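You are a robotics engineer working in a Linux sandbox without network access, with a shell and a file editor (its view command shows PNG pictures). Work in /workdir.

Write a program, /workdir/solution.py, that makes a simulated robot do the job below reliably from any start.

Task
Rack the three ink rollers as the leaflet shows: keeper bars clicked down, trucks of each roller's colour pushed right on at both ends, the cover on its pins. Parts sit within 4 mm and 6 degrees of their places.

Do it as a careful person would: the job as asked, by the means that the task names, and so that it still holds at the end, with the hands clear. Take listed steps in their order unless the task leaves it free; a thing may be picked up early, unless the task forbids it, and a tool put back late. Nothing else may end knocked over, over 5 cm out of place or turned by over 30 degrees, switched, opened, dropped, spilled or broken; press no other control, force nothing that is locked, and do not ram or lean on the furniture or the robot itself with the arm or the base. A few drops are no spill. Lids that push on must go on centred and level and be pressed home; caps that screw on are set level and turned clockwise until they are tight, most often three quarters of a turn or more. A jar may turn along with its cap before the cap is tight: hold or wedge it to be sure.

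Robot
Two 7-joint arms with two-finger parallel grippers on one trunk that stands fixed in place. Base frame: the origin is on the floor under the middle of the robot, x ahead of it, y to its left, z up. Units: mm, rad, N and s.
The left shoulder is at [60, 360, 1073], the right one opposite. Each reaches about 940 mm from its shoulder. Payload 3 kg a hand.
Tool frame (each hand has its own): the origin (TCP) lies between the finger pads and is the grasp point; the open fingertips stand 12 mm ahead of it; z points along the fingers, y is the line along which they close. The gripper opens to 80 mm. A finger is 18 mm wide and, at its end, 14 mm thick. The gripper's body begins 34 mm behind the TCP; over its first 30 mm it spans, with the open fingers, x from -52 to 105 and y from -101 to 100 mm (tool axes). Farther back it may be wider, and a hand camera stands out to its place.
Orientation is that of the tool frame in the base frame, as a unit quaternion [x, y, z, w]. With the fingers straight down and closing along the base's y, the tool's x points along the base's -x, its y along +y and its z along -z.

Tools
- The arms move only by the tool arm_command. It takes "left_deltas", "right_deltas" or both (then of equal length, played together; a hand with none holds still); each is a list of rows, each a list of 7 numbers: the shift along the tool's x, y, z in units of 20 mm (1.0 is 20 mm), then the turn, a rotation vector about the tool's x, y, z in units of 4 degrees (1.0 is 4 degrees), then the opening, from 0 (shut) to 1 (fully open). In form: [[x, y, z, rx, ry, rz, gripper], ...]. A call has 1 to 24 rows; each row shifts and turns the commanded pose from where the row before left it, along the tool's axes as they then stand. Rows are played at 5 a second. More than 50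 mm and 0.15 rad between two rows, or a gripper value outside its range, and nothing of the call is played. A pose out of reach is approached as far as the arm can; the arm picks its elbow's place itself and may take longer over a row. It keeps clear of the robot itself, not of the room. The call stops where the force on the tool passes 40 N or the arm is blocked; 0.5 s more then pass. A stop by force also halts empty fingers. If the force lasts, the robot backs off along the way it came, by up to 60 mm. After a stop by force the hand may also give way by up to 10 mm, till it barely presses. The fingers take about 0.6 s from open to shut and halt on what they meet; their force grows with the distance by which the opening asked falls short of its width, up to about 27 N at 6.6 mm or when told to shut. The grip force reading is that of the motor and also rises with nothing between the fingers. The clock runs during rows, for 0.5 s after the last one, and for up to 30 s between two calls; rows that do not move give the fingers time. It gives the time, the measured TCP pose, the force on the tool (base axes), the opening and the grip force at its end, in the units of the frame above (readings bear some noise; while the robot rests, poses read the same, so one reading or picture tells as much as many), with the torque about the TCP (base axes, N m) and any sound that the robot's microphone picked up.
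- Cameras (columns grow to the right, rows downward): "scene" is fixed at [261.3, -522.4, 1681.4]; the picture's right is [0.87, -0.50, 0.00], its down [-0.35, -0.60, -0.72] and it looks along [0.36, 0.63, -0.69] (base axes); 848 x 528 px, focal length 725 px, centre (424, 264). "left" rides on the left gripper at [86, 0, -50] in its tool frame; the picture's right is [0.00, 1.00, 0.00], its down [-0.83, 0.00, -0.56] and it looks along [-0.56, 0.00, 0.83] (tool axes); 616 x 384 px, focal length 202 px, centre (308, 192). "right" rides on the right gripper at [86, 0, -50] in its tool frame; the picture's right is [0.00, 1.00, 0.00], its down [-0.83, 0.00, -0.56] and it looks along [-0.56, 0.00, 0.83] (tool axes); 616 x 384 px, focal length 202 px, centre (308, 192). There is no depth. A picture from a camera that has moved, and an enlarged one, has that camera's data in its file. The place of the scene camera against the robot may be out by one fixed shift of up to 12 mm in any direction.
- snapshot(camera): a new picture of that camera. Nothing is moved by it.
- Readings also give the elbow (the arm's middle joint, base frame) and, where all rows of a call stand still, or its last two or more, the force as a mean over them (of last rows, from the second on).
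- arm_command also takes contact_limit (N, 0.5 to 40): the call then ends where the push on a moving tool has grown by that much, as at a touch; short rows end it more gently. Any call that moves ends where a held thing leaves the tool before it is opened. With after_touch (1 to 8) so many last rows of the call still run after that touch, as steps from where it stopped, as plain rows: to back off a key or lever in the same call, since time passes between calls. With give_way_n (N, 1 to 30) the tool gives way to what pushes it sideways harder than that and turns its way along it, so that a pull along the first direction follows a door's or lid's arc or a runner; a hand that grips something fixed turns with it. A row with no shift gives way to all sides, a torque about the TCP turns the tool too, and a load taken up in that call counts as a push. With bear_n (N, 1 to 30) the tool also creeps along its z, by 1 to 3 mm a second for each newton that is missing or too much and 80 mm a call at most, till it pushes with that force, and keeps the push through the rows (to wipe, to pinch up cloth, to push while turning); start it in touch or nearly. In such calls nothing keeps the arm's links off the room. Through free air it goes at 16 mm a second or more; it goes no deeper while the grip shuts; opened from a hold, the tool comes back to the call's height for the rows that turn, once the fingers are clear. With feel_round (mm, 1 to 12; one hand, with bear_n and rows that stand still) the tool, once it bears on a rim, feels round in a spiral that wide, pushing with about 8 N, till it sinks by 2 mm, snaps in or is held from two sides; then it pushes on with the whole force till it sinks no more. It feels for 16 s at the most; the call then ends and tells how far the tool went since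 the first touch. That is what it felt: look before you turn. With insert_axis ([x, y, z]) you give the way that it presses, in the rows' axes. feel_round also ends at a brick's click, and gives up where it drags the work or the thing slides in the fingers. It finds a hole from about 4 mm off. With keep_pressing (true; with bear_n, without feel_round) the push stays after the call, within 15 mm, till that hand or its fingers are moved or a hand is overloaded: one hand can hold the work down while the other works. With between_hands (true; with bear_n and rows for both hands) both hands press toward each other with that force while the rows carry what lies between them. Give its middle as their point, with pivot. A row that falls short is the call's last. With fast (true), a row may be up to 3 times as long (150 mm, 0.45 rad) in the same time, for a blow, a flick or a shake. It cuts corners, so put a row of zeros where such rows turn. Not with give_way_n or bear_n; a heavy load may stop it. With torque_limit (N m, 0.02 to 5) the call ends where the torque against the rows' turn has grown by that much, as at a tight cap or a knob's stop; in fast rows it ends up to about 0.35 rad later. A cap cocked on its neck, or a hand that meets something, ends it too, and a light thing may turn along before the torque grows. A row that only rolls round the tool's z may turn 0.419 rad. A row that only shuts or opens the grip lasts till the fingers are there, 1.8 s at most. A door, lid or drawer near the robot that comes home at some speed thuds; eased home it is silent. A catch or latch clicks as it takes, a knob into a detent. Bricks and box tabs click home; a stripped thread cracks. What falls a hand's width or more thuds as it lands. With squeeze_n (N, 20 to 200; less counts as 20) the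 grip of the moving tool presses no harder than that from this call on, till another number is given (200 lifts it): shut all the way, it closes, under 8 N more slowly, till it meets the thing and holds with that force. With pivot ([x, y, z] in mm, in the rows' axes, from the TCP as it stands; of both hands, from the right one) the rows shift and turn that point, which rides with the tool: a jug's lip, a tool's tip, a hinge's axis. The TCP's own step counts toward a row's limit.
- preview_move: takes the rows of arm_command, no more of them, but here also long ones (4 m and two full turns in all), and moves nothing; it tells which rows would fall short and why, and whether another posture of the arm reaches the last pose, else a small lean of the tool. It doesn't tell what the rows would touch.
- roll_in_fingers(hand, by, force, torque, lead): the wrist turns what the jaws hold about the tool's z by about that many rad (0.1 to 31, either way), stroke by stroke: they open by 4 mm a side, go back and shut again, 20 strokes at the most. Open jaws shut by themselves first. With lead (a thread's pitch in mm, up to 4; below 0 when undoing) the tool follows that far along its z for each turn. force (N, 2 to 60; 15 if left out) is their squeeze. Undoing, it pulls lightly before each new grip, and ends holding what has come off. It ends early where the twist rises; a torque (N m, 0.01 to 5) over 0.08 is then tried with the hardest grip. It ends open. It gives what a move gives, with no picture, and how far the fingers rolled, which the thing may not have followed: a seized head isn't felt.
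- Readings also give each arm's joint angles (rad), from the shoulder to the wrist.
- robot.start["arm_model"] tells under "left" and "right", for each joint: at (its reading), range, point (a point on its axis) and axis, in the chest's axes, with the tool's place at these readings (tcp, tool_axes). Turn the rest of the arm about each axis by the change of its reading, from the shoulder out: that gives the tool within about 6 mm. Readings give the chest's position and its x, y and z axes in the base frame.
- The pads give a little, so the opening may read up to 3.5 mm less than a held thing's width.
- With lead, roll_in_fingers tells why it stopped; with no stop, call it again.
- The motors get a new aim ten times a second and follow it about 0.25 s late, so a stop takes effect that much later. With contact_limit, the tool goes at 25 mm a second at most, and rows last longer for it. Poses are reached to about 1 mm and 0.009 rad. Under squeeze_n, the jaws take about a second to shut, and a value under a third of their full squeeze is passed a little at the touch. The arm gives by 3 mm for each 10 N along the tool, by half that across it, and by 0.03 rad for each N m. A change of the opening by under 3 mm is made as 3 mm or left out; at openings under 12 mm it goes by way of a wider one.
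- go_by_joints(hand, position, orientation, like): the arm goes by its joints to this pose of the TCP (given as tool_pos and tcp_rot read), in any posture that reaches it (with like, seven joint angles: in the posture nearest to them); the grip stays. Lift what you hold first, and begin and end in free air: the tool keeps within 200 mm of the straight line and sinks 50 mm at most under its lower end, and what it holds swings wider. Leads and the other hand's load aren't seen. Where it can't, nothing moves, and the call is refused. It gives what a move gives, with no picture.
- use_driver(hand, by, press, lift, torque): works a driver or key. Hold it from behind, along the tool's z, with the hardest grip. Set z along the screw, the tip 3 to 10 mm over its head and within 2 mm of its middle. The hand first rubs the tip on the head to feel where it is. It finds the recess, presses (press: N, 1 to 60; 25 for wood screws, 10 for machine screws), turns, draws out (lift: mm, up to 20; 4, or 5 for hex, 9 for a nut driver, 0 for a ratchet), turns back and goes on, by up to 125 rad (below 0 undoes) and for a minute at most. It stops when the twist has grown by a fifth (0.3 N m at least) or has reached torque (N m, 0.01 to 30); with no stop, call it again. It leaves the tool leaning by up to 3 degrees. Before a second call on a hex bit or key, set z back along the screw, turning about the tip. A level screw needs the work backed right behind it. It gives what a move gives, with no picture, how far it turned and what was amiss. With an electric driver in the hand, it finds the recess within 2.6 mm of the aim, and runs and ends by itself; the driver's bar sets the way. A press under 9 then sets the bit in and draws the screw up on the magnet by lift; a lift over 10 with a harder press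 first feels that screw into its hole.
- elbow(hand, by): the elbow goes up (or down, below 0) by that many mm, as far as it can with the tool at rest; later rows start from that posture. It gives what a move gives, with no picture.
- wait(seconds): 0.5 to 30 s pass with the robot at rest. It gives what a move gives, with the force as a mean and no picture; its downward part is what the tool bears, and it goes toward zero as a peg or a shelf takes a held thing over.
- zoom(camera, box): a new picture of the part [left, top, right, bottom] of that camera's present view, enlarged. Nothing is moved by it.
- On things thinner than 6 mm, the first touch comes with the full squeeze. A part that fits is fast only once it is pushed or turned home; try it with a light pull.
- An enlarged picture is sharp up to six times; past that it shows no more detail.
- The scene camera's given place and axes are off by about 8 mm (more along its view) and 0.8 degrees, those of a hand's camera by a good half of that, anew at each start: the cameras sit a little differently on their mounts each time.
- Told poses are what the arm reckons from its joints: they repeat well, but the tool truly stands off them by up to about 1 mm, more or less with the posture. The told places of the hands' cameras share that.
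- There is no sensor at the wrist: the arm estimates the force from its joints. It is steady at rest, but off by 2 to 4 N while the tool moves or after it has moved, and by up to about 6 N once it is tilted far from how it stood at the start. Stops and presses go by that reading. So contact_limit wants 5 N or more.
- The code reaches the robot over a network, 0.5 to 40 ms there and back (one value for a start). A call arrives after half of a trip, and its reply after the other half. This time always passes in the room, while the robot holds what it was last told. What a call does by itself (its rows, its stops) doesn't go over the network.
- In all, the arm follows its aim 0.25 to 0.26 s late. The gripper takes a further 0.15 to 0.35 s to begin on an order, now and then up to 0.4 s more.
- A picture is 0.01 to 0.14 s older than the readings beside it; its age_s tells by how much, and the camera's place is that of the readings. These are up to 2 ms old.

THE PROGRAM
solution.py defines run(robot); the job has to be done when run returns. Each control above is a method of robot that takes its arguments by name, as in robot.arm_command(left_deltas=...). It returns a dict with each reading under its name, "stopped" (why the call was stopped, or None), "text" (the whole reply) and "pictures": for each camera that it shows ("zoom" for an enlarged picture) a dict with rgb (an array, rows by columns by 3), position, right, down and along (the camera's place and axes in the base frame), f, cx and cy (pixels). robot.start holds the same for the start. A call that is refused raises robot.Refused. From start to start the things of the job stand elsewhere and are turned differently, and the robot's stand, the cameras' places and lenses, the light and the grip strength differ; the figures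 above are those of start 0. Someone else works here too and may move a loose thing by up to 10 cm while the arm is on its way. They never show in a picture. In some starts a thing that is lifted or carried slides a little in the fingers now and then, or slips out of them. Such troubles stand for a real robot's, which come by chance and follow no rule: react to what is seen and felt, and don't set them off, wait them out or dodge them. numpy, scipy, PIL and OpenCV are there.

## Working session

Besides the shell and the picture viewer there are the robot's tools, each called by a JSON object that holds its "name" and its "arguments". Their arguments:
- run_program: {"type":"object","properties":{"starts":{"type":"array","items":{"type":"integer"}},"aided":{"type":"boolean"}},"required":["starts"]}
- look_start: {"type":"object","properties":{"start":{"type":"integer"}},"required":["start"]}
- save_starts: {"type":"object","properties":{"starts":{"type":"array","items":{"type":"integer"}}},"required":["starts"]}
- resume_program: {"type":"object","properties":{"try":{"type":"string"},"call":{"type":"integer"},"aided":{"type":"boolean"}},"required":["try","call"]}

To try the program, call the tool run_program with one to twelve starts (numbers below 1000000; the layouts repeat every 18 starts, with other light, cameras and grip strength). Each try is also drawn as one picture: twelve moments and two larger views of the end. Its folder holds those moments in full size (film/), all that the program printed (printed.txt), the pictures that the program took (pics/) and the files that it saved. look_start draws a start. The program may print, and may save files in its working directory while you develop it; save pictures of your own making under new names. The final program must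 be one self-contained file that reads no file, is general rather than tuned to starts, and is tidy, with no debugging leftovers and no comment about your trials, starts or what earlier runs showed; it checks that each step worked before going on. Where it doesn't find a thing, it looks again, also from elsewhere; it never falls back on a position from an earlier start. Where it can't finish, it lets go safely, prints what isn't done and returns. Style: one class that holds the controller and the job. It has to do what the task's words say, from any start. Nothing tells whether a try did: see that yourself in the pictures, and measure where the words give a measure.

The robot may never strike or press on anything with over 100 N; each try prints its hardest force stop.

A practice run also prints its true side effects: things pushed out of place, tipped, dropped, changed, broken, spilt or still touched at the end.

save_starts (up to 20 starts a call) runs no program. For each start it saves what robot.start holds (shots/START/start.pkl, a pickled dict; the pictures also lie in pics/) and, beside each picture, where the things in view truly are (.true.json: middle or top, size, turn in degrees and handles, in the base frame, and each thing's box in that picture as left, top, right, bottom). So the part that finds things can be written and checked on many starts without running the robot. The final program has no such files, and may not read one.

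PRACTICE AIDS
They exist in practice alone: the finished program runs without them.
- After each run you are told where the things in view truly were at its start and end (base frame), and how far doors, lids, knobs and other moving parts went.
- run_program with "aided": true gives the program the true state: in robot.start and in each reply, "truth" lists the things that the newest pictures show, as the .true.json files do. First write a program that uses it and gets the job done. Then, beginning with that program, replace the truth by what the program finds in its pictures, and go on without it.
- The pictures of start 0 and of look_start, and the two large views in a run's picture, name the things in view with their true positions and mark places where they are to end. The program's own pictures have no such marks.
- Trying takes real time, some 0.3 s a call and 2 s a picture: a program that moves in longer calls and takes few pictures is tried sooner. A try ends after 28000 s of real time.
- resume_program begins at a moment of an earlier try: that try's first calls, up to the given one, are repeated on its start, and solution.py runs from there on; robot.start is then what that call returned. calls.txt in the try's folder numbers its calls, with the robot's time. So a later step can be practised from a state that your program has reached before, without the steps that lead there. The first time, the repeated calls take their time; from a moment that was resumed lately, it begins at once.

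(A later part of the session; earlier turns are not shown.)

```bash
cd /workdir && cat src/b_see.py
```

```text
# ---------------------------------------------------------------- pictures

MOUNT = shift(86.2, 0, -50.4) @ turn(z=90) @ turn(x=-34.2)  # a hand camera in its tool's frame
DRAWS = np.random.default_rng(0).normal(size=(1500, 6)) * np.linspace(0, 1.2, 1500)[:, None] ** 0.25


def make_view(picture, hand, tool, gap):
    rgb = np.asarray(picture["rgb"], np.float32)
    return Record(hand=hand, tool=tool, gap=gap, fingers=Record(body=hand_shape(gap), pose=tool), rgb=rgb, f=picture["f"],
                  centre=np.array([picture["cx"], picture["cy"]]) - 0.5, limits=np.array(rgb.shape[1::-1]),
                  tones=cv2.GaussianBlur(16 * np.sqrt(rgb + 4), (0, 0), 0.8))


def pixels(view, points):
    """Where points, given in the camera's frame, are in the picture."""
    return view.centre + view.f * points[:, :2] / np.maximum(points[:, 2:], 1.0)


def sample(image, spots):
    spots = spots.astype(np.float32)
    return cv2.remap(image, spots[..., 0], spots[..., 1], cv2.INTER_LINEAR, borderMode=cv2.BORDER_REPLICATE)


def edge_profiles(view, spots, normals, reach):
    """The contrast across each expected edge, at offsets of half a pixel out to the reach."""
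    offsets = np.arange(-reach - 0.5, reach + 0.6, 0.5)
    across = spots[:, None] + offsets[:, None] * normals[:, None]
    along = (normals[:, ::-1] * (-1, 1))[:, None]
    tones = sum(sample(view.tones, across + step * along) for step in (-2, 0, 2)) / 3
    return offsets[1:-1], norm(tones[:, 2:] - tones[:, :-2], axis=2)


def nearest_edges(offsets, contrast, width):
    """The offset and the weight of the likeliest edge in each profile."""
    middle = contrast[:, 1:-1]
    peaks = (middle >= contrast[:, :-2]) & (middle > contrast[:, 2:]) & (middle > 2.0)
    merit = peaks * np.minimum(middle, 12) * np.exp(-0.5 * (offsets[1:-1] / width[:, None]) ** 2)
    rows, best = np.arange(len(merit)), merit.argmax(1) + 1
    before, peak, after = (contrast[rows, best + step] for step in (-1, 0, 1))
    found = offsets[best] + 0.25 * (before - after) / np.minimum(before - 2 * peak + after, -1e-6)
    seen = merit.max(1) > 0.01
    return np.where(seen, found, 0), seen * np.minimum(peak, 12) / 12


# Mean and scatter of log(R / G), log(B / G) and log(G), all taken against the board's grey.
PAINTS = (("grey", (-0.005, 0.015, -0.1), (0.018, 0.025, 0.28)), ("grey", (0, -0.015, -0.9), (0.02, 0.04, 0.3)),
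          ("wood", (0.19, -0.15, -0.4), (0.05, 0.08, 0.5)), ("green", (-0.08, -0.04, -0.35), (0.03, 0.03, 0.3)),
          ("pale", (0.05, -0.04, 0.42), (0.03, 0.04, 0.22)), ("pale", (0.01, 0.06, 0.5), (0.03, 0.04, 0.22)),
          ("black", (0.038, 0.08, -0.4), (0.018, 0.025, 0.25)), ("black", (0.062, 0.04, -0.85), (0.02, 0.035, 0.25)),
          ("black", (0.075, -0.01, -1.5), (0.03, 0.05, 0.35)), ("brass", (0.23, -0.74, -0.05), (0.06, 0.12, 0.3)),
          ("red", (0.95, -0.04, -0.65), (0.2, 0.1, 0.55)), ("blue", (-0.36, 0.5, -0.45), (0.1, 0.1, 0.45)))
INKS = ("black", "red", "blue")


def shade(rgb, low, high):
    """The typical colour of the pixels between two percentiles of brightness."""
    light = rgb.sum(2)
    return np.median(rgb[(light >= np.percentile(light, low)) & (light <= np.percentile(light, high))], 0)


def paint_map(view, grey):
    """For each pixel, the name of the nearest paint."""
    red, green, blue = np.log((cv2.GaussianBlur(view.rgb, (0, 0), 1.3) + 4) / (grey + 4)).transpose(2, 0, 1)
    tint = np.dstack([red - green, blue - green, green])
    misfit = [(((tint - mean) / scatter) ** 2).sum(2) / 2 + np.log(scatter).sum() for _, mean, scatter in PAINTS]
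    return np.array([name for name, _, _ in PAINTS])[np.argmin(misfit, 0)]


def ink_order(panel):
    """The three inks in the order in which a drawing's rows show them, or None if one is missing."""
    red, green, blue = np.log((panel + 4) / (np.percentile(panel, 90, axis=(0, 1)) + 4)).transpose(2, 0, 1)
    masks = {"red": red - green > 0.5, "blue": blue - red > 0.5, "black": np.max([red, green, blue], 0) < -0.8}
    rows = {}
    for ink, mask in masks.items():
        count, _, stats, centres = cv2.connectedComponentsWithStats(
            cv2.morphologyEx(mask.astype(np.uint8), cv2.MORPH_OPEN, np.ones((3, 3))))
        if count < 2 or stats[1:, 4].max() < 60:
            return None
        rows[ink] = centres[1 + stats[1:, 4].argmax(), 1]
    return sorted(INKS, key=rows.get)


def fill(size, outlines):
    """A mask of the convex hulls of these sets of pixels."""
    mask = np.zeros(size, np.uint8)
    for spots in outlines:
        cv2.fillConvexPoly(mask, cv2.convexHull(np.rint(8 * np.clip(spots, -5000, 5000)).astype(np.int32)), 1, shift=3)
    return mask


def centroid(spots):
    moments = cv2.moments(cv2.convexHull(spots.astype(np.float32)))
    return np.array([moments["m10"], moments["m01"]]) / max(moments["m00"], 1e-6)


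def best_match(evidence, outlines, rim):
    """How well a silhouette matches the evidence (up to 1.5) at its best place, and the shift to there."""
    corner = np.vstack(outlines).min(0) - rim - 1
    inside = fill(np.ceil(np.vstack(outlines).max(0) - corner + rim + 2).astype(int)[::-1],
                  [spots - corner for spots in outlines])
    around = cv2.dilate(inside, np.ones((2 * rim + 1,) * 2)) - inside
    template = (inside / inside.sum() - 0.5 * around / around.sum()).astype(np.float32)
    _, score, _, place = cv2.minMaxLoc(cv2.filter2D(evidence, -1, template, borderType=cv2.BORDER_CONSTANT))
    return score, place - np.array(template.shape[::-1]) // 2 - corner


def headings(rest, first, last, step):
    return [turn(z=yaw) @ rest for yaw in range(first, last, step)]


# The ways a thing can rest on a level top. One pose of each group is tried against its edges.
RESTS = {"rack": [headings(np.eye(4), -88, 90, 4)],
         "roller": [headings(shift(z=14), 0, 180, 4)],
         "truck": [headings(shift(z=14), yaw, yaw + 30, 10) for yaw in range(0, 180, 30)] + [[shift(z=7) @ turn(x=90)]],
         "bar": [headings(rest, 0, 180, 3) for rest in (np.eye(4), shift(-6, 0, 7) @ turn(y=90),
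                                                        shift(6, 0, 7) @ turn(y=-90))],
         "cover": [[turn(z=yaw)] for yaw in range(0, 180, 10)]}
PARTS = [("roller", ink) for ink in INKS] + [("cover", "black"), ("bar", "brass")] + [("truck", ink) for ink in INKS]


def make_thing(kind, colour, pose, state="loose"):
    return Record(kind=kind, colour=colour, pose=pose, state=state, body=SHAPES[kind])


BENCH = 750.0  # a bench's usual height, where the search for the rack begins
SPREADS = {"rack": (6, 6, 20, 0.3, 0.3, 3), "roller": (2.5, 2.5, 0.8, 0.7, 0.7, 2), "truck": (1.2, 1.2, 1, 2, 2, 10),
           "bar": (2, 2, 1, 0.5, 0.5, 1.5), "cover": (2, 2, 3, 0.5, 0.5, 4)}


# ---------------------------------------------------------------- grasps

TIP = 12.0  # how far the fingertips stand ahead of the tool's origin
ACROSS = turn(z=-90) @ DOWN  # closing along a thing's x, with the camera toward its +y


def grasp(pose, opening, width, cost, final, snug=0.0):
    """A tool pose in a thing's frame, met from `snug` higher up its z. A `final` one can seat the thing."""
    return Record(pose=pose, opening=opening, width=width, cost=cost, final=final, snug=snug)


def truck_grasps():
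    """Over the rim, with the fingers kept back from the face that leads, or over the two faces."""
    grasps = [grasp(shift(z=4.5) @ DOWN, 26, 14, 8, False)]
    for pitch, side in product((0, 8, 16, 24, 36, 50, 65, 80, 90), (1, -1)):
        depth, tilt = min(4.5 + pitch / 10, 6), np.radians(pitch)
        offset = 9 * np.cos(tilt) + (TIP - depth) * np.sin(tilt) - 4.2
        pose = shift(y=side * offset) @ ACROSS @ turn(y=-side * pitch) @ shift(z=-depth)
        grasps.append(grasp(pose, 38, 27.6, pitch / 5, side > 0 and pitch < 30))
    return grasps


def bar_grasps():
    """By the pin, with a corner of the fingers on the bar's top, or by the body beside the pin."""
    grasps = [grasp(shift(side * corner, 0, 12) @ DOWN @ turn(y=side * pitch) @ shift(9 * side, 0, -TIP),
                    22, 6, pitch % 40 / 3, pitch < 45, 3.0)
              for pitch, corner in ((0, 9), (6, 8.5), (12, 7), (20, 5), (80, -2.8), (90, -4.5)) for side in (1, -1)]
    for (roll, width), y, camera in product(((0, 14), (90, 12)), (-18, 18), (np.eye(4), FLIP)):
        grasps.append(grasp(shift(0, y, 6) @ turn(y=roll) @ shift(z=9) @ ACROSS @ camera, 26, width, 2, False))
    return grasps


GRASPS = {"truck": truck_grasps(), "bar": bar_grasps(),
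          "roller": [grasp(ACROSS @ turn(y=pitch) @ shift(z=-depth), 44, 27.8, depth + abs(pitch), True)
                     for pitch in (0, 12, -12, 25, -25) for depth in (0, 3)],
          "cover": [grasp(shift(z=20) @ turn(z=yaw) @ ACROSS @ turn(y=pitch), 48, 27.2, yaw / 10 + abs(pitch), True)
                    for pitch in (0, 12, -12) for yaw in (0, 90)]}
# How far a thing may sit off its grasp, along and about the tool's axes.
PLAY = {"truck": (2, 0.3, 2, 0.5, 4, 0.7), "roller": (2, 0.3, 2, 0.5, 2, 0.5),
        "bar": (1.5, 0.3, 1.5, 1, 4, 2), "cover": (1.5, 0.3, 2, 1, 2, 4)}
# How far before its seat a thing is lined up, and for how much of the way it may catch on something.
ENTRY = {"roller": (28, 20), "bar": (12, 8), "truck": (33, 12), "cover": (12, 8)}
# The ways to put a thing down on the table, each with its cost. A tilted thing drops on to its foot when let go.
PUTS = {"roller": [(0, np.eye(4))], "cover": [(0, np.eye(4))],
        "truck": [(abs(tilt), turn(z=90) @ turn(x=tilt)) for tilt in (0, 8, -8, 16, -16)],
        "bar": [(abs(tilt) / 3 + 50 * (abs(tilt) > 45), turn(y=tilt))
                for tilt in (0, 20, -20, 35, -35, 90, -90)]}


def spun(kind, pose):
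    """The pose, and those that a round thing looks the same in when it is rolled about its axis."""
    spins = [0]
    if kind in ("roller", "truck"):
        spins = (0, 8, -8, 16, -16, 25, -25) if abs(pose[2, 1]) < 0.7 else range(0, 360, 15)
    return [pose @ turn(y=spin) for spin in spins]


def twins(kind, pose):
    """The poses in which a thing looks the same as in this one."""
    return spun(kind, pose) + spun(kind, pose @ FLIP)


def lean(pose):
    """The turn that takes straight down to the tool's z."""
    axis = np.cross(-UP, pose[:3, 2])
    return axis / (norm(axis) + 1e-9) * angle(-UP, pose[:3, 2])


def backed(pose, length):
    """The tool pose drawn back as steeply as it can go in the plane of its fingers."""
    way = UP - pose[2, 1] * pose[:3, 1]
    return shift(*way / norm(way) * length) @ pose


def steps(start, end, step):
    count = max(distance(start, end) / step, norm(rotation_of(inv(start) @ end)) / min(8, step), 1)
    return [blend(start, end, share) for share in np.linspace(0, 1, int(np.ceil(count)) + 1)[1:]]


def cube(centre, half):
    return centre + np.array(half) * np.array(list(product((-1, 1), repeat=3)))


def around(pose, reach, step):
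    """Poses shifted about this one on a level grid, the nearest first."""
    grid = product(*(range(-r, r + 1, step) for r in reach))
    return [shift(*pose[:3, :3] @ (x, y, 0)) @ pose for x, y in sorted(grid, key=norm)]


# ---------------------------------------------------------------- the job

HANDS = ("left", "right")
PARK = {"left": shift(380, 450, BENCH + 280) @ DOWN, "right": shift(380, -450, BENCH + 280) @ DOWN}
LOOKOUTS = ((520, 180), (500, 0), (520, 380), (400, 150), (640, 200))
# Places to look down on, in the board's frame: first the board itself, then the table round it.
SWEEP = ((10, 270), (60, 0), (20, -250), (110, -200), (-80, -120), (-240, -250), (-240, 0), (-240, 250),
         (0, 460), (190, 340), (0, -460), (190, -340))
# Tool places over the rack (x, y, z, yaw, opening) from which a camera is measured.
STATIONS = {"left": ((0, 0, 170, 0, 80), (0, 40, 140, -90, 30), (0, 0, 170, -170, 80)),
            "right": ((-70, -80, 170, 0, 80), (-20, -100, 140, 90, 30))}
# Free places on the table in front of the board, in the board's frame.
SPOTS = [(-255, y, -12) for y in (-130, -40, -220, 50, 140, 230, 320)]
# Sideways corrections for a thing that has caught on the way to its seat.
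RETRIES = ((0, 0), (0, 0), (0, 1.3), (0, -1.3), (1.3, 0), (-1.3, 0))


def task_list(order):
    """The leaflet's steps, each with its part, its seat in the rack's frame, and the way that it goes in."""
    slots = list(zip(order, (-56, 0, 56)))
    sides = (("left", np.eye(4)), ("right", FLIP))
    tasks = [(f"the {ink} roller", "roller", ink, shift(x, 0, 56)) for ink, x in slots]
    tasks += [(f"the {side} keeper bar", "bar", "brass", facing @ shift(0, 83.5, 66) @ turn(z=90))
              for side, facing in sides]
    tasks += [(f"the {side} {ink} truck", "truck", ink, shift(x, 0, 56) @ facing @ shift(y=97.5))
              for side, facing in sides for ink, x in slots]
    tasks.append(("the cover", "cover", "black", shift(z=78)))
    return [Record(name=name, kind=kind, colour=colour, seat=seat, thing=None,
                   way=-seat[:3, 1 if kind == "truck" else 2]) for name, kind, colour, seat in tasks]
```

```bash
cd /workdir && cat src/c_class.py
```

```text
class RollerJob:
    """The controller of both arms, and the job that it does with them."""

    def __init__(self, robot):
        self.robot, self.reading = robot, robot.start
        self.aim = {hand: self.tool(hand) for hand in HANDS}
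        self.opening = dict.fromkeys(HANDS, 80.0)
        self.mount = dict.fromkeys(HANDS, MOUNT)
        self.grey = {}
        model = robot.start["arm_model"]
        self.shoulder = {hand: np.add(robot.start["chest position"], model[hand]["point"][0]) for hand in HANDS}
        self.mid_roll = {hand: np.degrees(np.mean(model[hand]["range"][6])) * np.sign(model[hand]["axis"][6][2])
                         for hand in HANDS}
        self.things, self.rack, self.board, self.held = [], None, None, None
        self.tasks, self.clues, self.shunned, self.sounds = [], [], [], []

    # ------------------------------------------------------------ moving

    def tool(self, hand):
        pose = shift(*self.reading[hand + "_tool_pos"])
        pose[:3, :3] = Rotation.from_quat(self.reading[hand + "_tcp_rot"]).as_matrix()
        return pose

    def gap(self, hand):
        return self.reading[hand + "_finger_gap"]

    def rows(self, hand, poses):
        moves = [inv(last) @ pose for last, pose in zip([self.aim[hand]] + poses, poses)]
        return [[*map(float, move[:3, 3] / 20), *map(float, rotation_of(move) / 4), self.opening[hand] / 80]
                for move in moves]

    def play(self, hand, poses, **options):
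        """Take the hand through these poses, one a row. Returns why it stopped early, if it did."""
        stop = None
        while poses and not stop:
            batch, poses = poses[:24], poses[24:]
            self.reading = self.robot.arm_command(**{hand + "_deltas": self.rows(hand, batch)}, **options)
            self.sounds.append(str(self.reading.get("heard") or ""))
            stop = self.reading["stopped"]
            self.aim[hand] = self.tool(hand) if stop else batch[-1]
        held = self.held
        if held and held.hand == hand:
            held.pose = self.tool(hand) @ held.grip
            if abs(self.gap(hand) - held.width + 1) > 3:
                self.lose(held)
                raise RuntimeError(f"the {held.kind} slipped out of the fingers")
        return stop

    def follow(self, hand, poses):
        """Move through free air, and come to rest at the last pose."""
        stop = self.play(hand, poses + poses[-1:])
        if not stop and distance(self.tool(hand), poses[-1]) > 2.5:
            self.correct(hand, poses[-1], 1.0)
        if stop or distance(self.tool(hand), poses[-1]) > 5:
            self.aim[hand] = self.tool(hand)
            raise RuntimeError(f"the {hand} hand didn't get where it was sent ({stop or 'out of reach'})")

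    def correct(self, hand, pose, gain):
        now = self.tool(hand)
        error = np.r_[pose[:3, 3] - now[:3, 3], rotation_of(pose @ inv(now))]
        return self.play(hand, steps(self.aim[hand], nudged(self.aim[hand], gain * error), 20) + [
            nudged(self.aim[hand], gain * error)])

    def line_up(self, hand, pose, span=20.0):
        """Go straight to the pose, and trim until points this far out along the tool's y are true."""
        self.follow(hand, steps(self.aim[hand], pose, 12))
        ends = [(0, span, 0), (0, -span, 0)]
        for trial in range(7):
            if norm(carry(self.tool(hand), ends) - carry(pose, ends), axis=1).max() < 0.45 + 0.06 * trial:
                break
            self.correct(hand, pose, 0.7)

    def push(self, hand, way, length, limit, step):
        """Go straight on in steps of this size, till the way is done or the push has grown by the limit."""
        return self.play(hand, steps(self.aim[hand], shift(*way * length) @ self.aim[hand], step), contact_limit=limit)

    def set_fingers(self, hand, opening):
        self.opening[hand] = opening
        self.play(hand, [self.aim[hand]] * 3)

    def wrist(self, hand, pose):
        """The middle of the wrist when the tool is at this pose."""
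        flange = carry(pose, (0, 0, -207))
        inward = self.shoulder[hand] - flange
        inward -= (inward @ pose[:3, 2]) * pose[:3, 2]
        return flange + 88 * inward / norm(inward)

    def heading(self, hand, pose):
        """The tool's turn about the vertical, counted as the last joint winds, and how far that is off its middle."""
        upright = inv(turn(*lean(pose))) @ pose
        outward = pose[:3, 3] - self.shoulder[hand]
        middle = np.degrees(np.arctan2(outward[1], outward[0])) + self.mid_roll[hand]
        off = (np.degrees(np.arctan2(-upright[1, 0], -upright[0, 0])) - middle + 180) % 360 - 180
        return middle + off, off

    def strain(self, hand, pose):
        """A cost for the arm's being at this pose, which is infinite out of reach."""
        stretch, tilt = norm(self.wrist(hand, pose) - self.shoulder[hand]), angle(-UP, pose[:3, 2])
        if not 230 < stretch < 700 or tilt > 47 or abs(self.heading(hand, pose)[1]) > 155 - tilt / 3:
            return np.inf
        failures = sum(other == hand and distance(pose, bad) < 10 and norm(rotation_of(inv(bad) @ pose)) < 7
                       for other, bad in self.shunned)
        return tilt / 4 + max(0.0, stretch - 670) / 5 + 25 * failures

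    def raised(self, pose):
        """The pose, lifted to where the hand and its load pass over everything."""
        base = self.rack.pose[2, 3] if self.rack else BENCH
        return shift(z=max(0.0, base + 140 + angle(-UP, pose[:3, 2]) - pose[2, 3])) @ pose

    def route(self, hand, start, end, step):
        """Up, across with the wrist turning the way that its joint allows, and down."""
        if distance(start, end) < 25 and norm(rotation_of(inv(start) @ end)) < 15:
            return steps(start, end, step)
        high_start, high_end = self.raised(start), self.raised(end)
        ends = np.array([np.r_[pose[:3, 3], lean(pose), self.heading(hand, pose)[0]] for pose in (high_start, high_end)])
        change = ends[1] - ends[0]
        count = int(max(norm(change[:3]), 5.5 * (norm(change[3:6]) + abs(change[6]))) / step) + 1
        across = [shift(*v[:3]) @ turn(*v[3:6]) @ turn(z=v[6]) @ DOWN for v in np.linspace(*ends, count + 1)[1:]]
        return steps(start, high_start, step) + across + steps(high_end, end, step)

    def travel(self, hand, pose):
        """Bring the hand to the pose, with the other one out of its way."""
        other = HANDS[hand == "left"]
        if distance(self.aim[other], PARK[other]) > 20:
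            self.park(other)
        self.follow(hand, self.route(hand, self.aim[hand], pose, 30 if self.held else 44))

    def park(self, hand):
        self.follow(hand, self.route(hand, self.aim[hand], PARK[hand], 44))

    def reaches(self, hand, poses):
        """Whether the robot itself finds all the way through these poses in reach."""
        path = [self.aim[hand]]
        for pose in poses:
            legs = self.route(hand, path[-1], pose, 44)
            path += [legs[i] for i in np.unique(np.linspace(0, len(legs) - 1, 7).round().astype(int))[1:]] or legs
        try:
            return "every row is in reach" in self.robot.preview_move(
                **{hand + "_deltas": self.rows(hand, path[1:])})["text"]
        except self.robot.Refused:
            return False

    # ------------------------------------------------------------ measuring

    def look(self, hand, points=None):
        """A picture by the hand's camera, enlarged on these points."""
        tool, box = self.tool(hand), np.array([[0, 0], [616, 384]])
        if points is not None:
            lens = self.robot.start["pictures"][hand]
            spots = pixels(Record(f=lens["f"], centre=np.array([lens["cx"], lens["cy"]])),
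                           carry(inv(tool @ self.mount[hand]), points))
            box = np.array([np.clip(spots.min(0), 0, box[1] - 60), np.clip(spots.max(0), 60, box[1])])
        picture = self.robot.zoom(camera=hand, box=[int(round(edge)) for edge in box.ravel()])["pictures"]["zoom"]
        return make_view(picture, hand, tool, self.gap(hand))

    def camera(self, view):
        return view.tool @ self.mount[view.hand]

    def project(self, view, points):
        return pixels(view, carry(inv(self.camera(view)), points))

    def cast(self, view, spot, height):
        """The point at this height that a pixel shows."""
        camera = self.camera(view)
        ray = camera[:3, :3] @ np.r_[(spot - view.centre) / view.f, 1]
        return camera[:3, 3] + ray * (height - camera[2, 3]) / min(ray[2], -0.05)

    def hidden(self, view, points, thing=None):
        """Which of the points are out of the picture, or behind something other than the thing."""
        camera, spots = self.camera(view), self.project(view, points)
        out = (carry(inv(camera), points)[:, 2] < 10) | (spots < 3).any(1) | (spots > view.limits - 4).any(1)
        for other in [view.fingers] + [t for t in self.things if t.kind not in ("cover", "board") and t is not thing]:
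            back, margin = inv(other.pose), 1.2 if other is view.fingers else -0.8
            out[~out] = hides(other.body, carry(back, points[~out]), carry(back, camera[:3, 3]), margin)
        return out

    def trace(self, view, thing, pose):
        """The thing's edges in the picture, and how far they move as the thing or the camera does."""
        camera, edges = self.camera(view), thing.body.edges
        if thing is not view.fingers:
            eye = carry(inv(pose), camera[:3, 3])
            edges = outline(thing.body, eye)
            edges = edges[~hides(thing.body, edges[:, :3], eye, -0.35) | (thing.kind == "cover") & (edges[:, 2] < 4)]
            edges = edges[~self.hidden(view, carry(pose, edges[:, :3]), thing)]
        relative, back = inv(camera) @ pose, camera[:3, :3].T
        points = carry(relative, edges[:, :3])
        planes = np.cross(points, edges[:, 3:] @ relative[:3, :3].T)
        planes /= norm(planes[:, :2], axis=1, keepdims=True) + 1e-9
        slopes = view.f * planes / points[:, 2:]
        levers = np.radians(np.cross(points - relative[:3, 3], slopes))
        return Record(view=view, spots=pixels(view, points), normals=planes[:, :2],
                      by_thing=np.hstack([slopes @ back, levers @ back]) * (thing is not view.fingers),
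                      by_camera=-np.hstack([slopes, np.radians(np.cross(points, slopes))]))

    def fit(self, sights, pose, unsure, play=(0,) * 6, rounds=(1, 0.5, 0.25)):
        """Fit a pose to (view, thing) pairs. Returns it with the share of its edges that are seen there.

        `unsure` is the doubt about the pose, and `play` how far the camera may be off on its mount.
        Random draws find the neighbourhood in the given rounds, then least squares settle it.
        """
        hand, free = sights[0][0].hand, np.r_[unsure.any(0), play] > 0
        mount, change, share = self.mount[hand], np.zeros(12), 0.0
        for index, size in enumerate((*rounds, 0.4, 0.25, 0.12, 0.06, 0.03)):
            now = nudged(pose, unsure @ change[:6])
            traces = [self.trace(view, thing, view.tool if thing is view.fingers else now) for view, thing in sights]
            traces = [t for t in traces if len(t.spots)]
            if sum(len(t.spots) for t in traces) < 12:
                return pose, 0.0
            slopes = np.vstack([np.hstack([t.by_thing @ unsure, t.by_camera * play]) for t in traces])
            widths = norm(slopes, axis=1) * size
            reach = int(min(2.5 * np.median(widths), 120)) + 4
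            profiles = [edge_profiles(t.view, t.spots, t.normals, reach) for t in traces]
            offsets, contrast = profiles[0][0], np.vstack([profile for _, profile in profiles])
            if index < len(rounds):
                merit = maximum_filter1d(np.sqrt(np.clip(contrast - 1.5, 0, 9)), 2 * int(np.median(widths) / 3) + 1)
                draws = size * np.hstack([DRAWS, DRAWS]) * free
                cells = np.clip(np.rint(2 * (slopes @ draws.T + reach)).astype(int), 0, 4 * reach)
                votes = np.take_along_axis(merit, cells, 1).mean(0)
                change += draws[(votes - 0.01 * ((change + draws) ** 2).sum(1)).argmax()]
            else:
                width = np.clip(widths / 2, 1.5, None)
                found, weight = nearest_edges(offsets, contrast, width)
                step = np.zeros(12)
                for _ in range(4):
                    trust = weight / (1 + (2.5 * (found - slopes @ step) / width) ** 2)
                    step = np.linalg.solve(slopes.T * trust @ slopes + np.eye(12), slopes.T * trust @ found - change)
                change += step
                share = np.mean((weight > 0) & (np.abs(found - slopes @ step) < np.clip(0.25 * np.median(
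                    [norm(t.by_camera[:, :3], axis=1).mean() for t in traces]), 1.0, 2.0)))
            self.mount[hand] = mount @ nudged(np.eye(4), change[6:] * play)
        return nudged(pose, unsure @ change[:6]), share

    def best_fit(self, sights, starts, unsure, enough):
        """The best fit from several starting poses."""
        best = starts[0], 0.0
        for start in starts:
            best = max(best, self.fit(sights, start, unsure), key=lambda result: result[1])
            if best[1] > enough:
                break
        return best

    # ------------------------------------------------------------ finding

    def silhouette(self, view, pose, point_sets):
        return [self.project(view, carry(pose, points)) for points in point_sets]

    def ground(self, point):
        """The height of the board or, beside it, of the table."""
        x, y, _ = carry(inv(self.board.pose), point)
        return self.board.pose[2, 3] - (0 if abs(x) < 155 and abs(y) < 390 else 12)

    def tops(self, view, spot, kind):
        """The heights that something seen at this pixel may rest on."""
        if self.board is None:
            return [BENCH, BENCH - 40, BENCH + 40]
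        base = self.board.pose[2, 3]
        on_rack = [base + height for height in (12, 45, 70)
                   if np.abs(carry(inv(self.rack.pose), self.cast(view, spot, base + height + 10))[:2]).max() < 100]
        x, y, _ = carry(inv(self.board.pose), self.cast(view, spot, base + 20))
        if kind == "roller" and abs(x) < 50 and 184 < y < 364:
            return [base + 7]
        on_rails = [base + 7.5] if kind in ("roller", "cover") else []
        return [self.ground(self.cast(view, spot, base + 10))] + on_rails + on_rack

    def marked(self, view, thing, pose):
        """How plainly (0 to 1) the thing's marks show at this pose."""
        if thing.body.marks is None:
            return 1.0
        first, second = (carry(pose, points) for points in thing.body.marks)
        seen = ~self.hidden(view, first, thing) & ~self.hidden(view, second, thing)
        if seen.sum() < 4:
            return 0.7
        first, second = (sample(view.tones, self.project(view, points[seen])[None])[0] for points in (first, second))
        usual = np.median(first - second, 0)
        return min(1.0, np.mean((first - second) @ usual > 5 * norm(usual)) / 0.8)

    def sunk(self, thing, pose):
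        """Whether the thing would be inside the rack at this pose."""
        return self.board is not None and thing.kind != "rack" and gaps(
            self.rack.body, carry(inv(self.rack.pose) @ pose, thing.body.edges[:, :3])).min() < -3.5

    def guesses(self, view, thing, evidence, blob, top):
        """For each group of resting poses on this top, the one whose silhouette best matches the patch."""
        rows, columns = np.nonzero(blob)
        spot, middle = np.array([columns.mean(), rows.mean()]), np.vstack(thing.body.painted).mean(0)

        def resting(rest, pixel):
            centre = carry(rest, middle)
            return shift(*self.cast(view, pixel, top + centre[2]) - centre) @ rest

        rough = resting(RESTS[thing.kind][0][0], spot)
        depth = (inv(self.camera(view)) @ rough)[2, 3]
        if not 30 < depth < 700 or len(rows) < 0.25 * fill(
                blob.shape, self.silhouette(view, rough, thing.body.painted)).sum():
            return []
        zoom, margin = min(1.0, depth / view.f), 25 * view.f / depth
        low = np.maximum([columns.min() - margin, rows.min() - margin], 0).astype(int)
        window = cv2.resize(evidence[low[1]:int(rows.max() + margin), low[0]:int(columns.max() + margin)],
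                            None, fx=zoom, fy=zoom, interpolation=cv2.INTER_AREA)

        def match(rest):
            pixel, outlines = spot, self.silhouette(view, resting(rest, spot), thing.body.painted)
            for _ in range(2):
                pixel = pixel + spot - centroid(np.vstack(outlines))
                outlines = self.silhouette(view, resting(rest, pixel), thing.body.painted)
            if np.ptp(np.vstack(outlines), axis=0).max() * zoom > 600:
                return 0.0, rough
            score, offset = best_match(window, [(spots - low + 0.5) * zoom - 0.5 for spots in outlines], 3)
            return score, resting(rest, pixel + offset / zoom)

        return [max(map(match, group), key=lambda guess: guess[0]) for group in RESTS[thing.kind]]

    def identify(self, view, thing, evidence, blob):
        """The pose of the thing that best explains a patch of its colour, if any does."""
        best, best_merit = None, 0.0
        for rank, top in enumerate(self.tops(view, np.argwhere(blob).mean(0)[::-1], thing.kind)):
            guesses = self.guesses(view, thing, evidence, blob, top)
            for score, pose in guesses:
                if score > max(0.7, max(score for score, _ in guesses) - 0.25):
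                    unsure, sight = doubt(SPREADS[thing.kind]), pose[:3, 3] - self.camera(view)[:3, 3]
                    unsure[:3, 2] = sight / sight[2] * unsure[2, 2]
                    pose, share = self.fit([(view, thing)], pose, unsure)
                    share *= self.marked(view, thing, pose) * (not self.sunk(thing, pose))
                    merit = share + score / 2 - 0.03 * rank
                    if share > {"rack": 0.6, "cover": 0.68}.get(thing.kind, 0.42) and merit > best_merit:
                        best, best_merit = pose, merit
        return best

    def find(self, view, parts):
        """Add to the known things all others of these kinds and colours that the picture shows whole."""
        paints, size = paint_map(view, self.grey[view.hand]), view.rgb.shape[:2]

        def covered(pose, point_sets):
            return cv2.dilate(fill(size, self.silhouette(view, pose, point_sets)), np.ones((5, 5))) > 0

        unseen = covered(view.tool, [corners(solid) for solid in finger_solids(view.gap)])
        for other in self.things:
            if other.kind not in ("rack", "board") and (carry(inv(self.camera(view)) @ other.pose,
                                                              other.body.points)[:, 2] > 0).any():
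                unseen |= covered(other.pose, other.body.painted)
        found = []
        for kind, colour in parts:
            tried = np.zeros(size, bool)
            while True:
                patches = ((paints == colour) & ~unseen & ~tried).astype(np.uint8)
                count, labels, stats, _ = cv2.connectedComponentsWithStats(
                    cv2.morphologyEx(patches, cv2.MORPH_OPEN, np.ones((3, 3))))
                if count < 2 or stats[1:, 4].max() < 60:
                    break
                blob, thing = labels == 1 + stats[1:, 4].argmax(), make_thing(kind, colour, None)
                if not (blob[[0, -1]].any() or blob[:, [0, -1]].any()):
                    evidence = np.where(unseen, 0, np.where(paints == colour, 1, -1)).astype(np.float32)
                    thing.pose = self.identify(view, thing, evidence, blob)
                if thing.pose is not None:
                    found.append(thing)
                    self.things.append(thing)
                    unseen |= covered(thing.pose, thing.body.painted)
                if not (unseen & blob).any():
                    tried |= blob
        return found

    def forget(self, thing):
        self.things = [other for other in self.things if other is not thing]

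    def lose(self, thing):
        """Note that the thing is no longer where it was thought to be."""
        self.forget(thing)
        self.clues.insert(0, thing.pose[:3, 3])
        self.held = None if self.held is thing else self.held

    def shows(self, view, paints, thing):
        """The share of the thing's visible side that has its colour; nan if too little of it is in sight."""
        points = carry(thing.pose, thing.body.centres[0] + 0.65 * (skin(thing.body.solids[0], 5) - thing.body.centres[0]))
        seen = ~self.hidden(view, points, thing)
        columns, rows = np.rint(self.project(view, points[seen])).astype(int).T
        return np.mean(paints[rows, columns] == thing.colour) if seen.mean() > 0.5 else np.nan

    def refresh(self, view):
        """Drop the loose things that the picture contradicts, and add those that are new in it."""
        paints = paint_map(view, self.grey[view.hand])
        for thing in list(self.things):
            if thing.state == "loose" and self.shows(view, paints, thing) < 0.55:
                self.lose(thing)
        return self.find(view, [part for part in PARTS if self.wanted(*part)])

    def wanted(self, kind, colour):
        return any((task.kind, task.colour, task.thing) == (kind, colour, None) for task in self.tasks)

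    def loose(self, kind, colour):
        return [t for t in self.things if (t.kind, t.colour, t.state) == (kind, colour, "loose")]

    def within_reach(self, hand, pose):
        """The pose, drawn toward the shoulder and turned till the arm is at ease in it."""
        inward = (self.shoulder[hand] - pose[:3, 3]) * (1, 1, 0)
        poses = (shift(*inward / norm(inward) * back) @ pose @ turn(z=twist)
                 for twist in (0, 30, -30, 60, -60) for back in range(0, 400, 20))
        ease = 3 + angle(-UP, pose[:3, 2]) / 4
        return next((near for near in poses if self.strain(hand, near) < ease), PARK[hand])

    def survey(self, point, yaw=0.0):
        """Look down on the point with the nearer hand, and note the loose parts round it."""
        hand, height = HANDS[int(point[1] < 0)], self.board.pose[2, 3]
        self.opening[hand] = 80.0
        self.travel(hand, self.within_reach(
            hand, shift(*point[:2], height + 240) @ turn(z=yaw if hand == "right" else -yaw) @ DOWN))
        self.refresh(self.look(hand, cube((*point[:2], height + 10), (165, 165, 20))))

    def search(self, kind, colour):
        """Look for a part where things were last lost, then all over the board and round it, from several sides."""
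        places = carry(self.board.pose, [(x, y, 0) for x, y in SWEEP])
        for yaw, point in [*product((0, 90, -90), self.clues[:3]), *product((0, 80), places)]:
            self.survey(point, yaw)
            if self.loose(kind, colour):
                return True
        return False

    # ------------------------------------------------------------ getting ready

    def find_rack(self):
        """Look for the rack from high up, at one place after another."""
        self.opening["left"] = 80.0
        for x, y in LOOKOUTS:
            self.travel("left", shift(x, y, BENCH + 300) @ DOWN)
            view = self.look("left")
            if self.board is None:
                self.grey["left"] = shade(view.rgb, 94, 99) / np.exp((0.55, 0.5, 0.48))
            self.forget(self.rack)
            for rack in self.find(view, [("rack", "pale")]):
                self.rack, rack.state = rack, "fixed"
                return view
        raise RuntimeError("the rack isn't to be seen")

    def look_at_rack(self, hand):
        return self.look(hand, carry(self.rack.pose, cube((0, 0, 40), (112, 122, 42))))

    def calibrate(self, hand):
        """Measure how the hand's camera sits, from its fingers and from several sides of the rack."""
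        sights, fingers = [], []
        for x, y, z, yaw, self.opening[hand] in STATIONS[hand]:
            self.travel(hand, self.within_reach(hand, self.rack.pose @ shift(x, y, z) @ turn(z=yaw) @ DOWN))
            sights.append((self.look_at_rack(hand), self.rack))
            if len(fingers) < 2:
                view = self.look(hand, carry(self.tool(hand), cube((0, 0, 2), (16, self.gap(hand) / 2 + 28, 18))))
                fingers.append((view, view.fingers))
        mounts = []
        for guess in sorted(product(range(-16, 17, 4), range(-12, 13, 4), range(-14, 15, 7)), key=norm):
            self.mount[hand] = MOUNT @ shift(*guess)
            mounts.append((self.fit(fingers, np.eye(4), doubt(0), (2, 2, 3, 0.1, 0.1, 0.3))[1], self.mount[hand]))
            if mounts[-1][0] > 0.7:
                break
        self.mount[hand] = max(mounts, key=lambda result: result[0])[1]
        starts = [shift(z=z) @ pose for pose in around(self.rack.pose, (20, 20), 10) for z in (0, -10, 10)]
        pose, share = self.best_fit(sights[:1], starts, doubt((5, 5, 4, 0.3, 0.3, 2)), 0.55)
        for _ in range(2):
            pose, share = self.fit(sights + fingers, pose, doubt((3, 3, 3, 0.1, 0.1, 0.5)),
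                                   (1.5, 1.5, 1.5, 0.7, 0.7, 0.7), ())
        if min(self.fit([sight], pose, doubt(0), rounds=())[1] for sight in sights) < 0.5:
            raise RuntimeError(f"the {hand} camera's views of the rack don't agree")
        self.rack.pose = shift(*pose[:3, 3]) @ turn(z=rotation_of(pose)[2])

    def find_board(self, view):
        board = make_thing("board", "grey", None, "fixed")
        board.pose, share = self.best_fit([(view, board)], around(self.rack.pose @ shift(45), (100, 100), 20),
                                          doubt((8, 8, 0.5, 0.1, 0.1, 2)), 0.7)
        if share < 0.5:
            raise RuntimeError("the board isn't to be seen")
        self.forget(self.board)
        self.board = board
        self.things.append(board)

    def learn_grey(self, view):
        """Note how the board looks to this camera."""
        points = carry(self.board.pose, list(product(range(-140, 141, 10), range(-370, 371, 10), [0])))
        spots = self.project(view, points[~self.hidden(view, points, self.board)])
        self.grey[view.hand] = shade(sample(view.rgb, spots[None]), 65, 85)

    def read_leaflet(self):
        """The rollers' colours from front to rear, as the leaflet's second step draws them."""
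        leaflet = make_thing("leaflet", "pale", None, "fixed")
        usual = self.board.pose @ shift(177, -25, -6)
        for back, side in ((0, 0), (60, 60), (60, -60)):
            self.travel("left", self.within_reach("left", usual @ shift(-222 - back, side, 346) @ DOWN @ turn(y=-35)))
            view = self.look("left", carry(usual, [(x, y, z) for x, z in ((-25, -15), (170, 280)) for y in (-300, 300)]))
            starts = [pose @ turn(y=-60) for pose in around(usual, (20, 140), 20)]
            leaflet.pose, share = self.best_fit([(view, leaflet)], starts, doubt((8, 12, 3, 0.2, 3, 1.5)), 0.8)
            panel = carry(leaflet.pose, list(product(range(165, 246), range(95), [0])))
            order = ink_order(sample(view.rgb, self.project(view, panel).reshape(81, 95, 2)))
            if share > 0.6 and order:
                self.things.append(leaflet)
                return order
        raise RuntimeError("the leaflet can't be read")

    def get_ready(self):
        """Find the rack, the board and the leaflet, and measure both cameras."""
        self.things, self.rack, self.board = [], None, None
        view = self.find_rack()
        self.calibrate("left")
        self.find_board(view)
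        self.learn_grey(view)
        order = self.read_leaflet()
        self.calibrate("right")
        self.learn_grey(self.look("right"))
        self.tasks = task_list(order)
```

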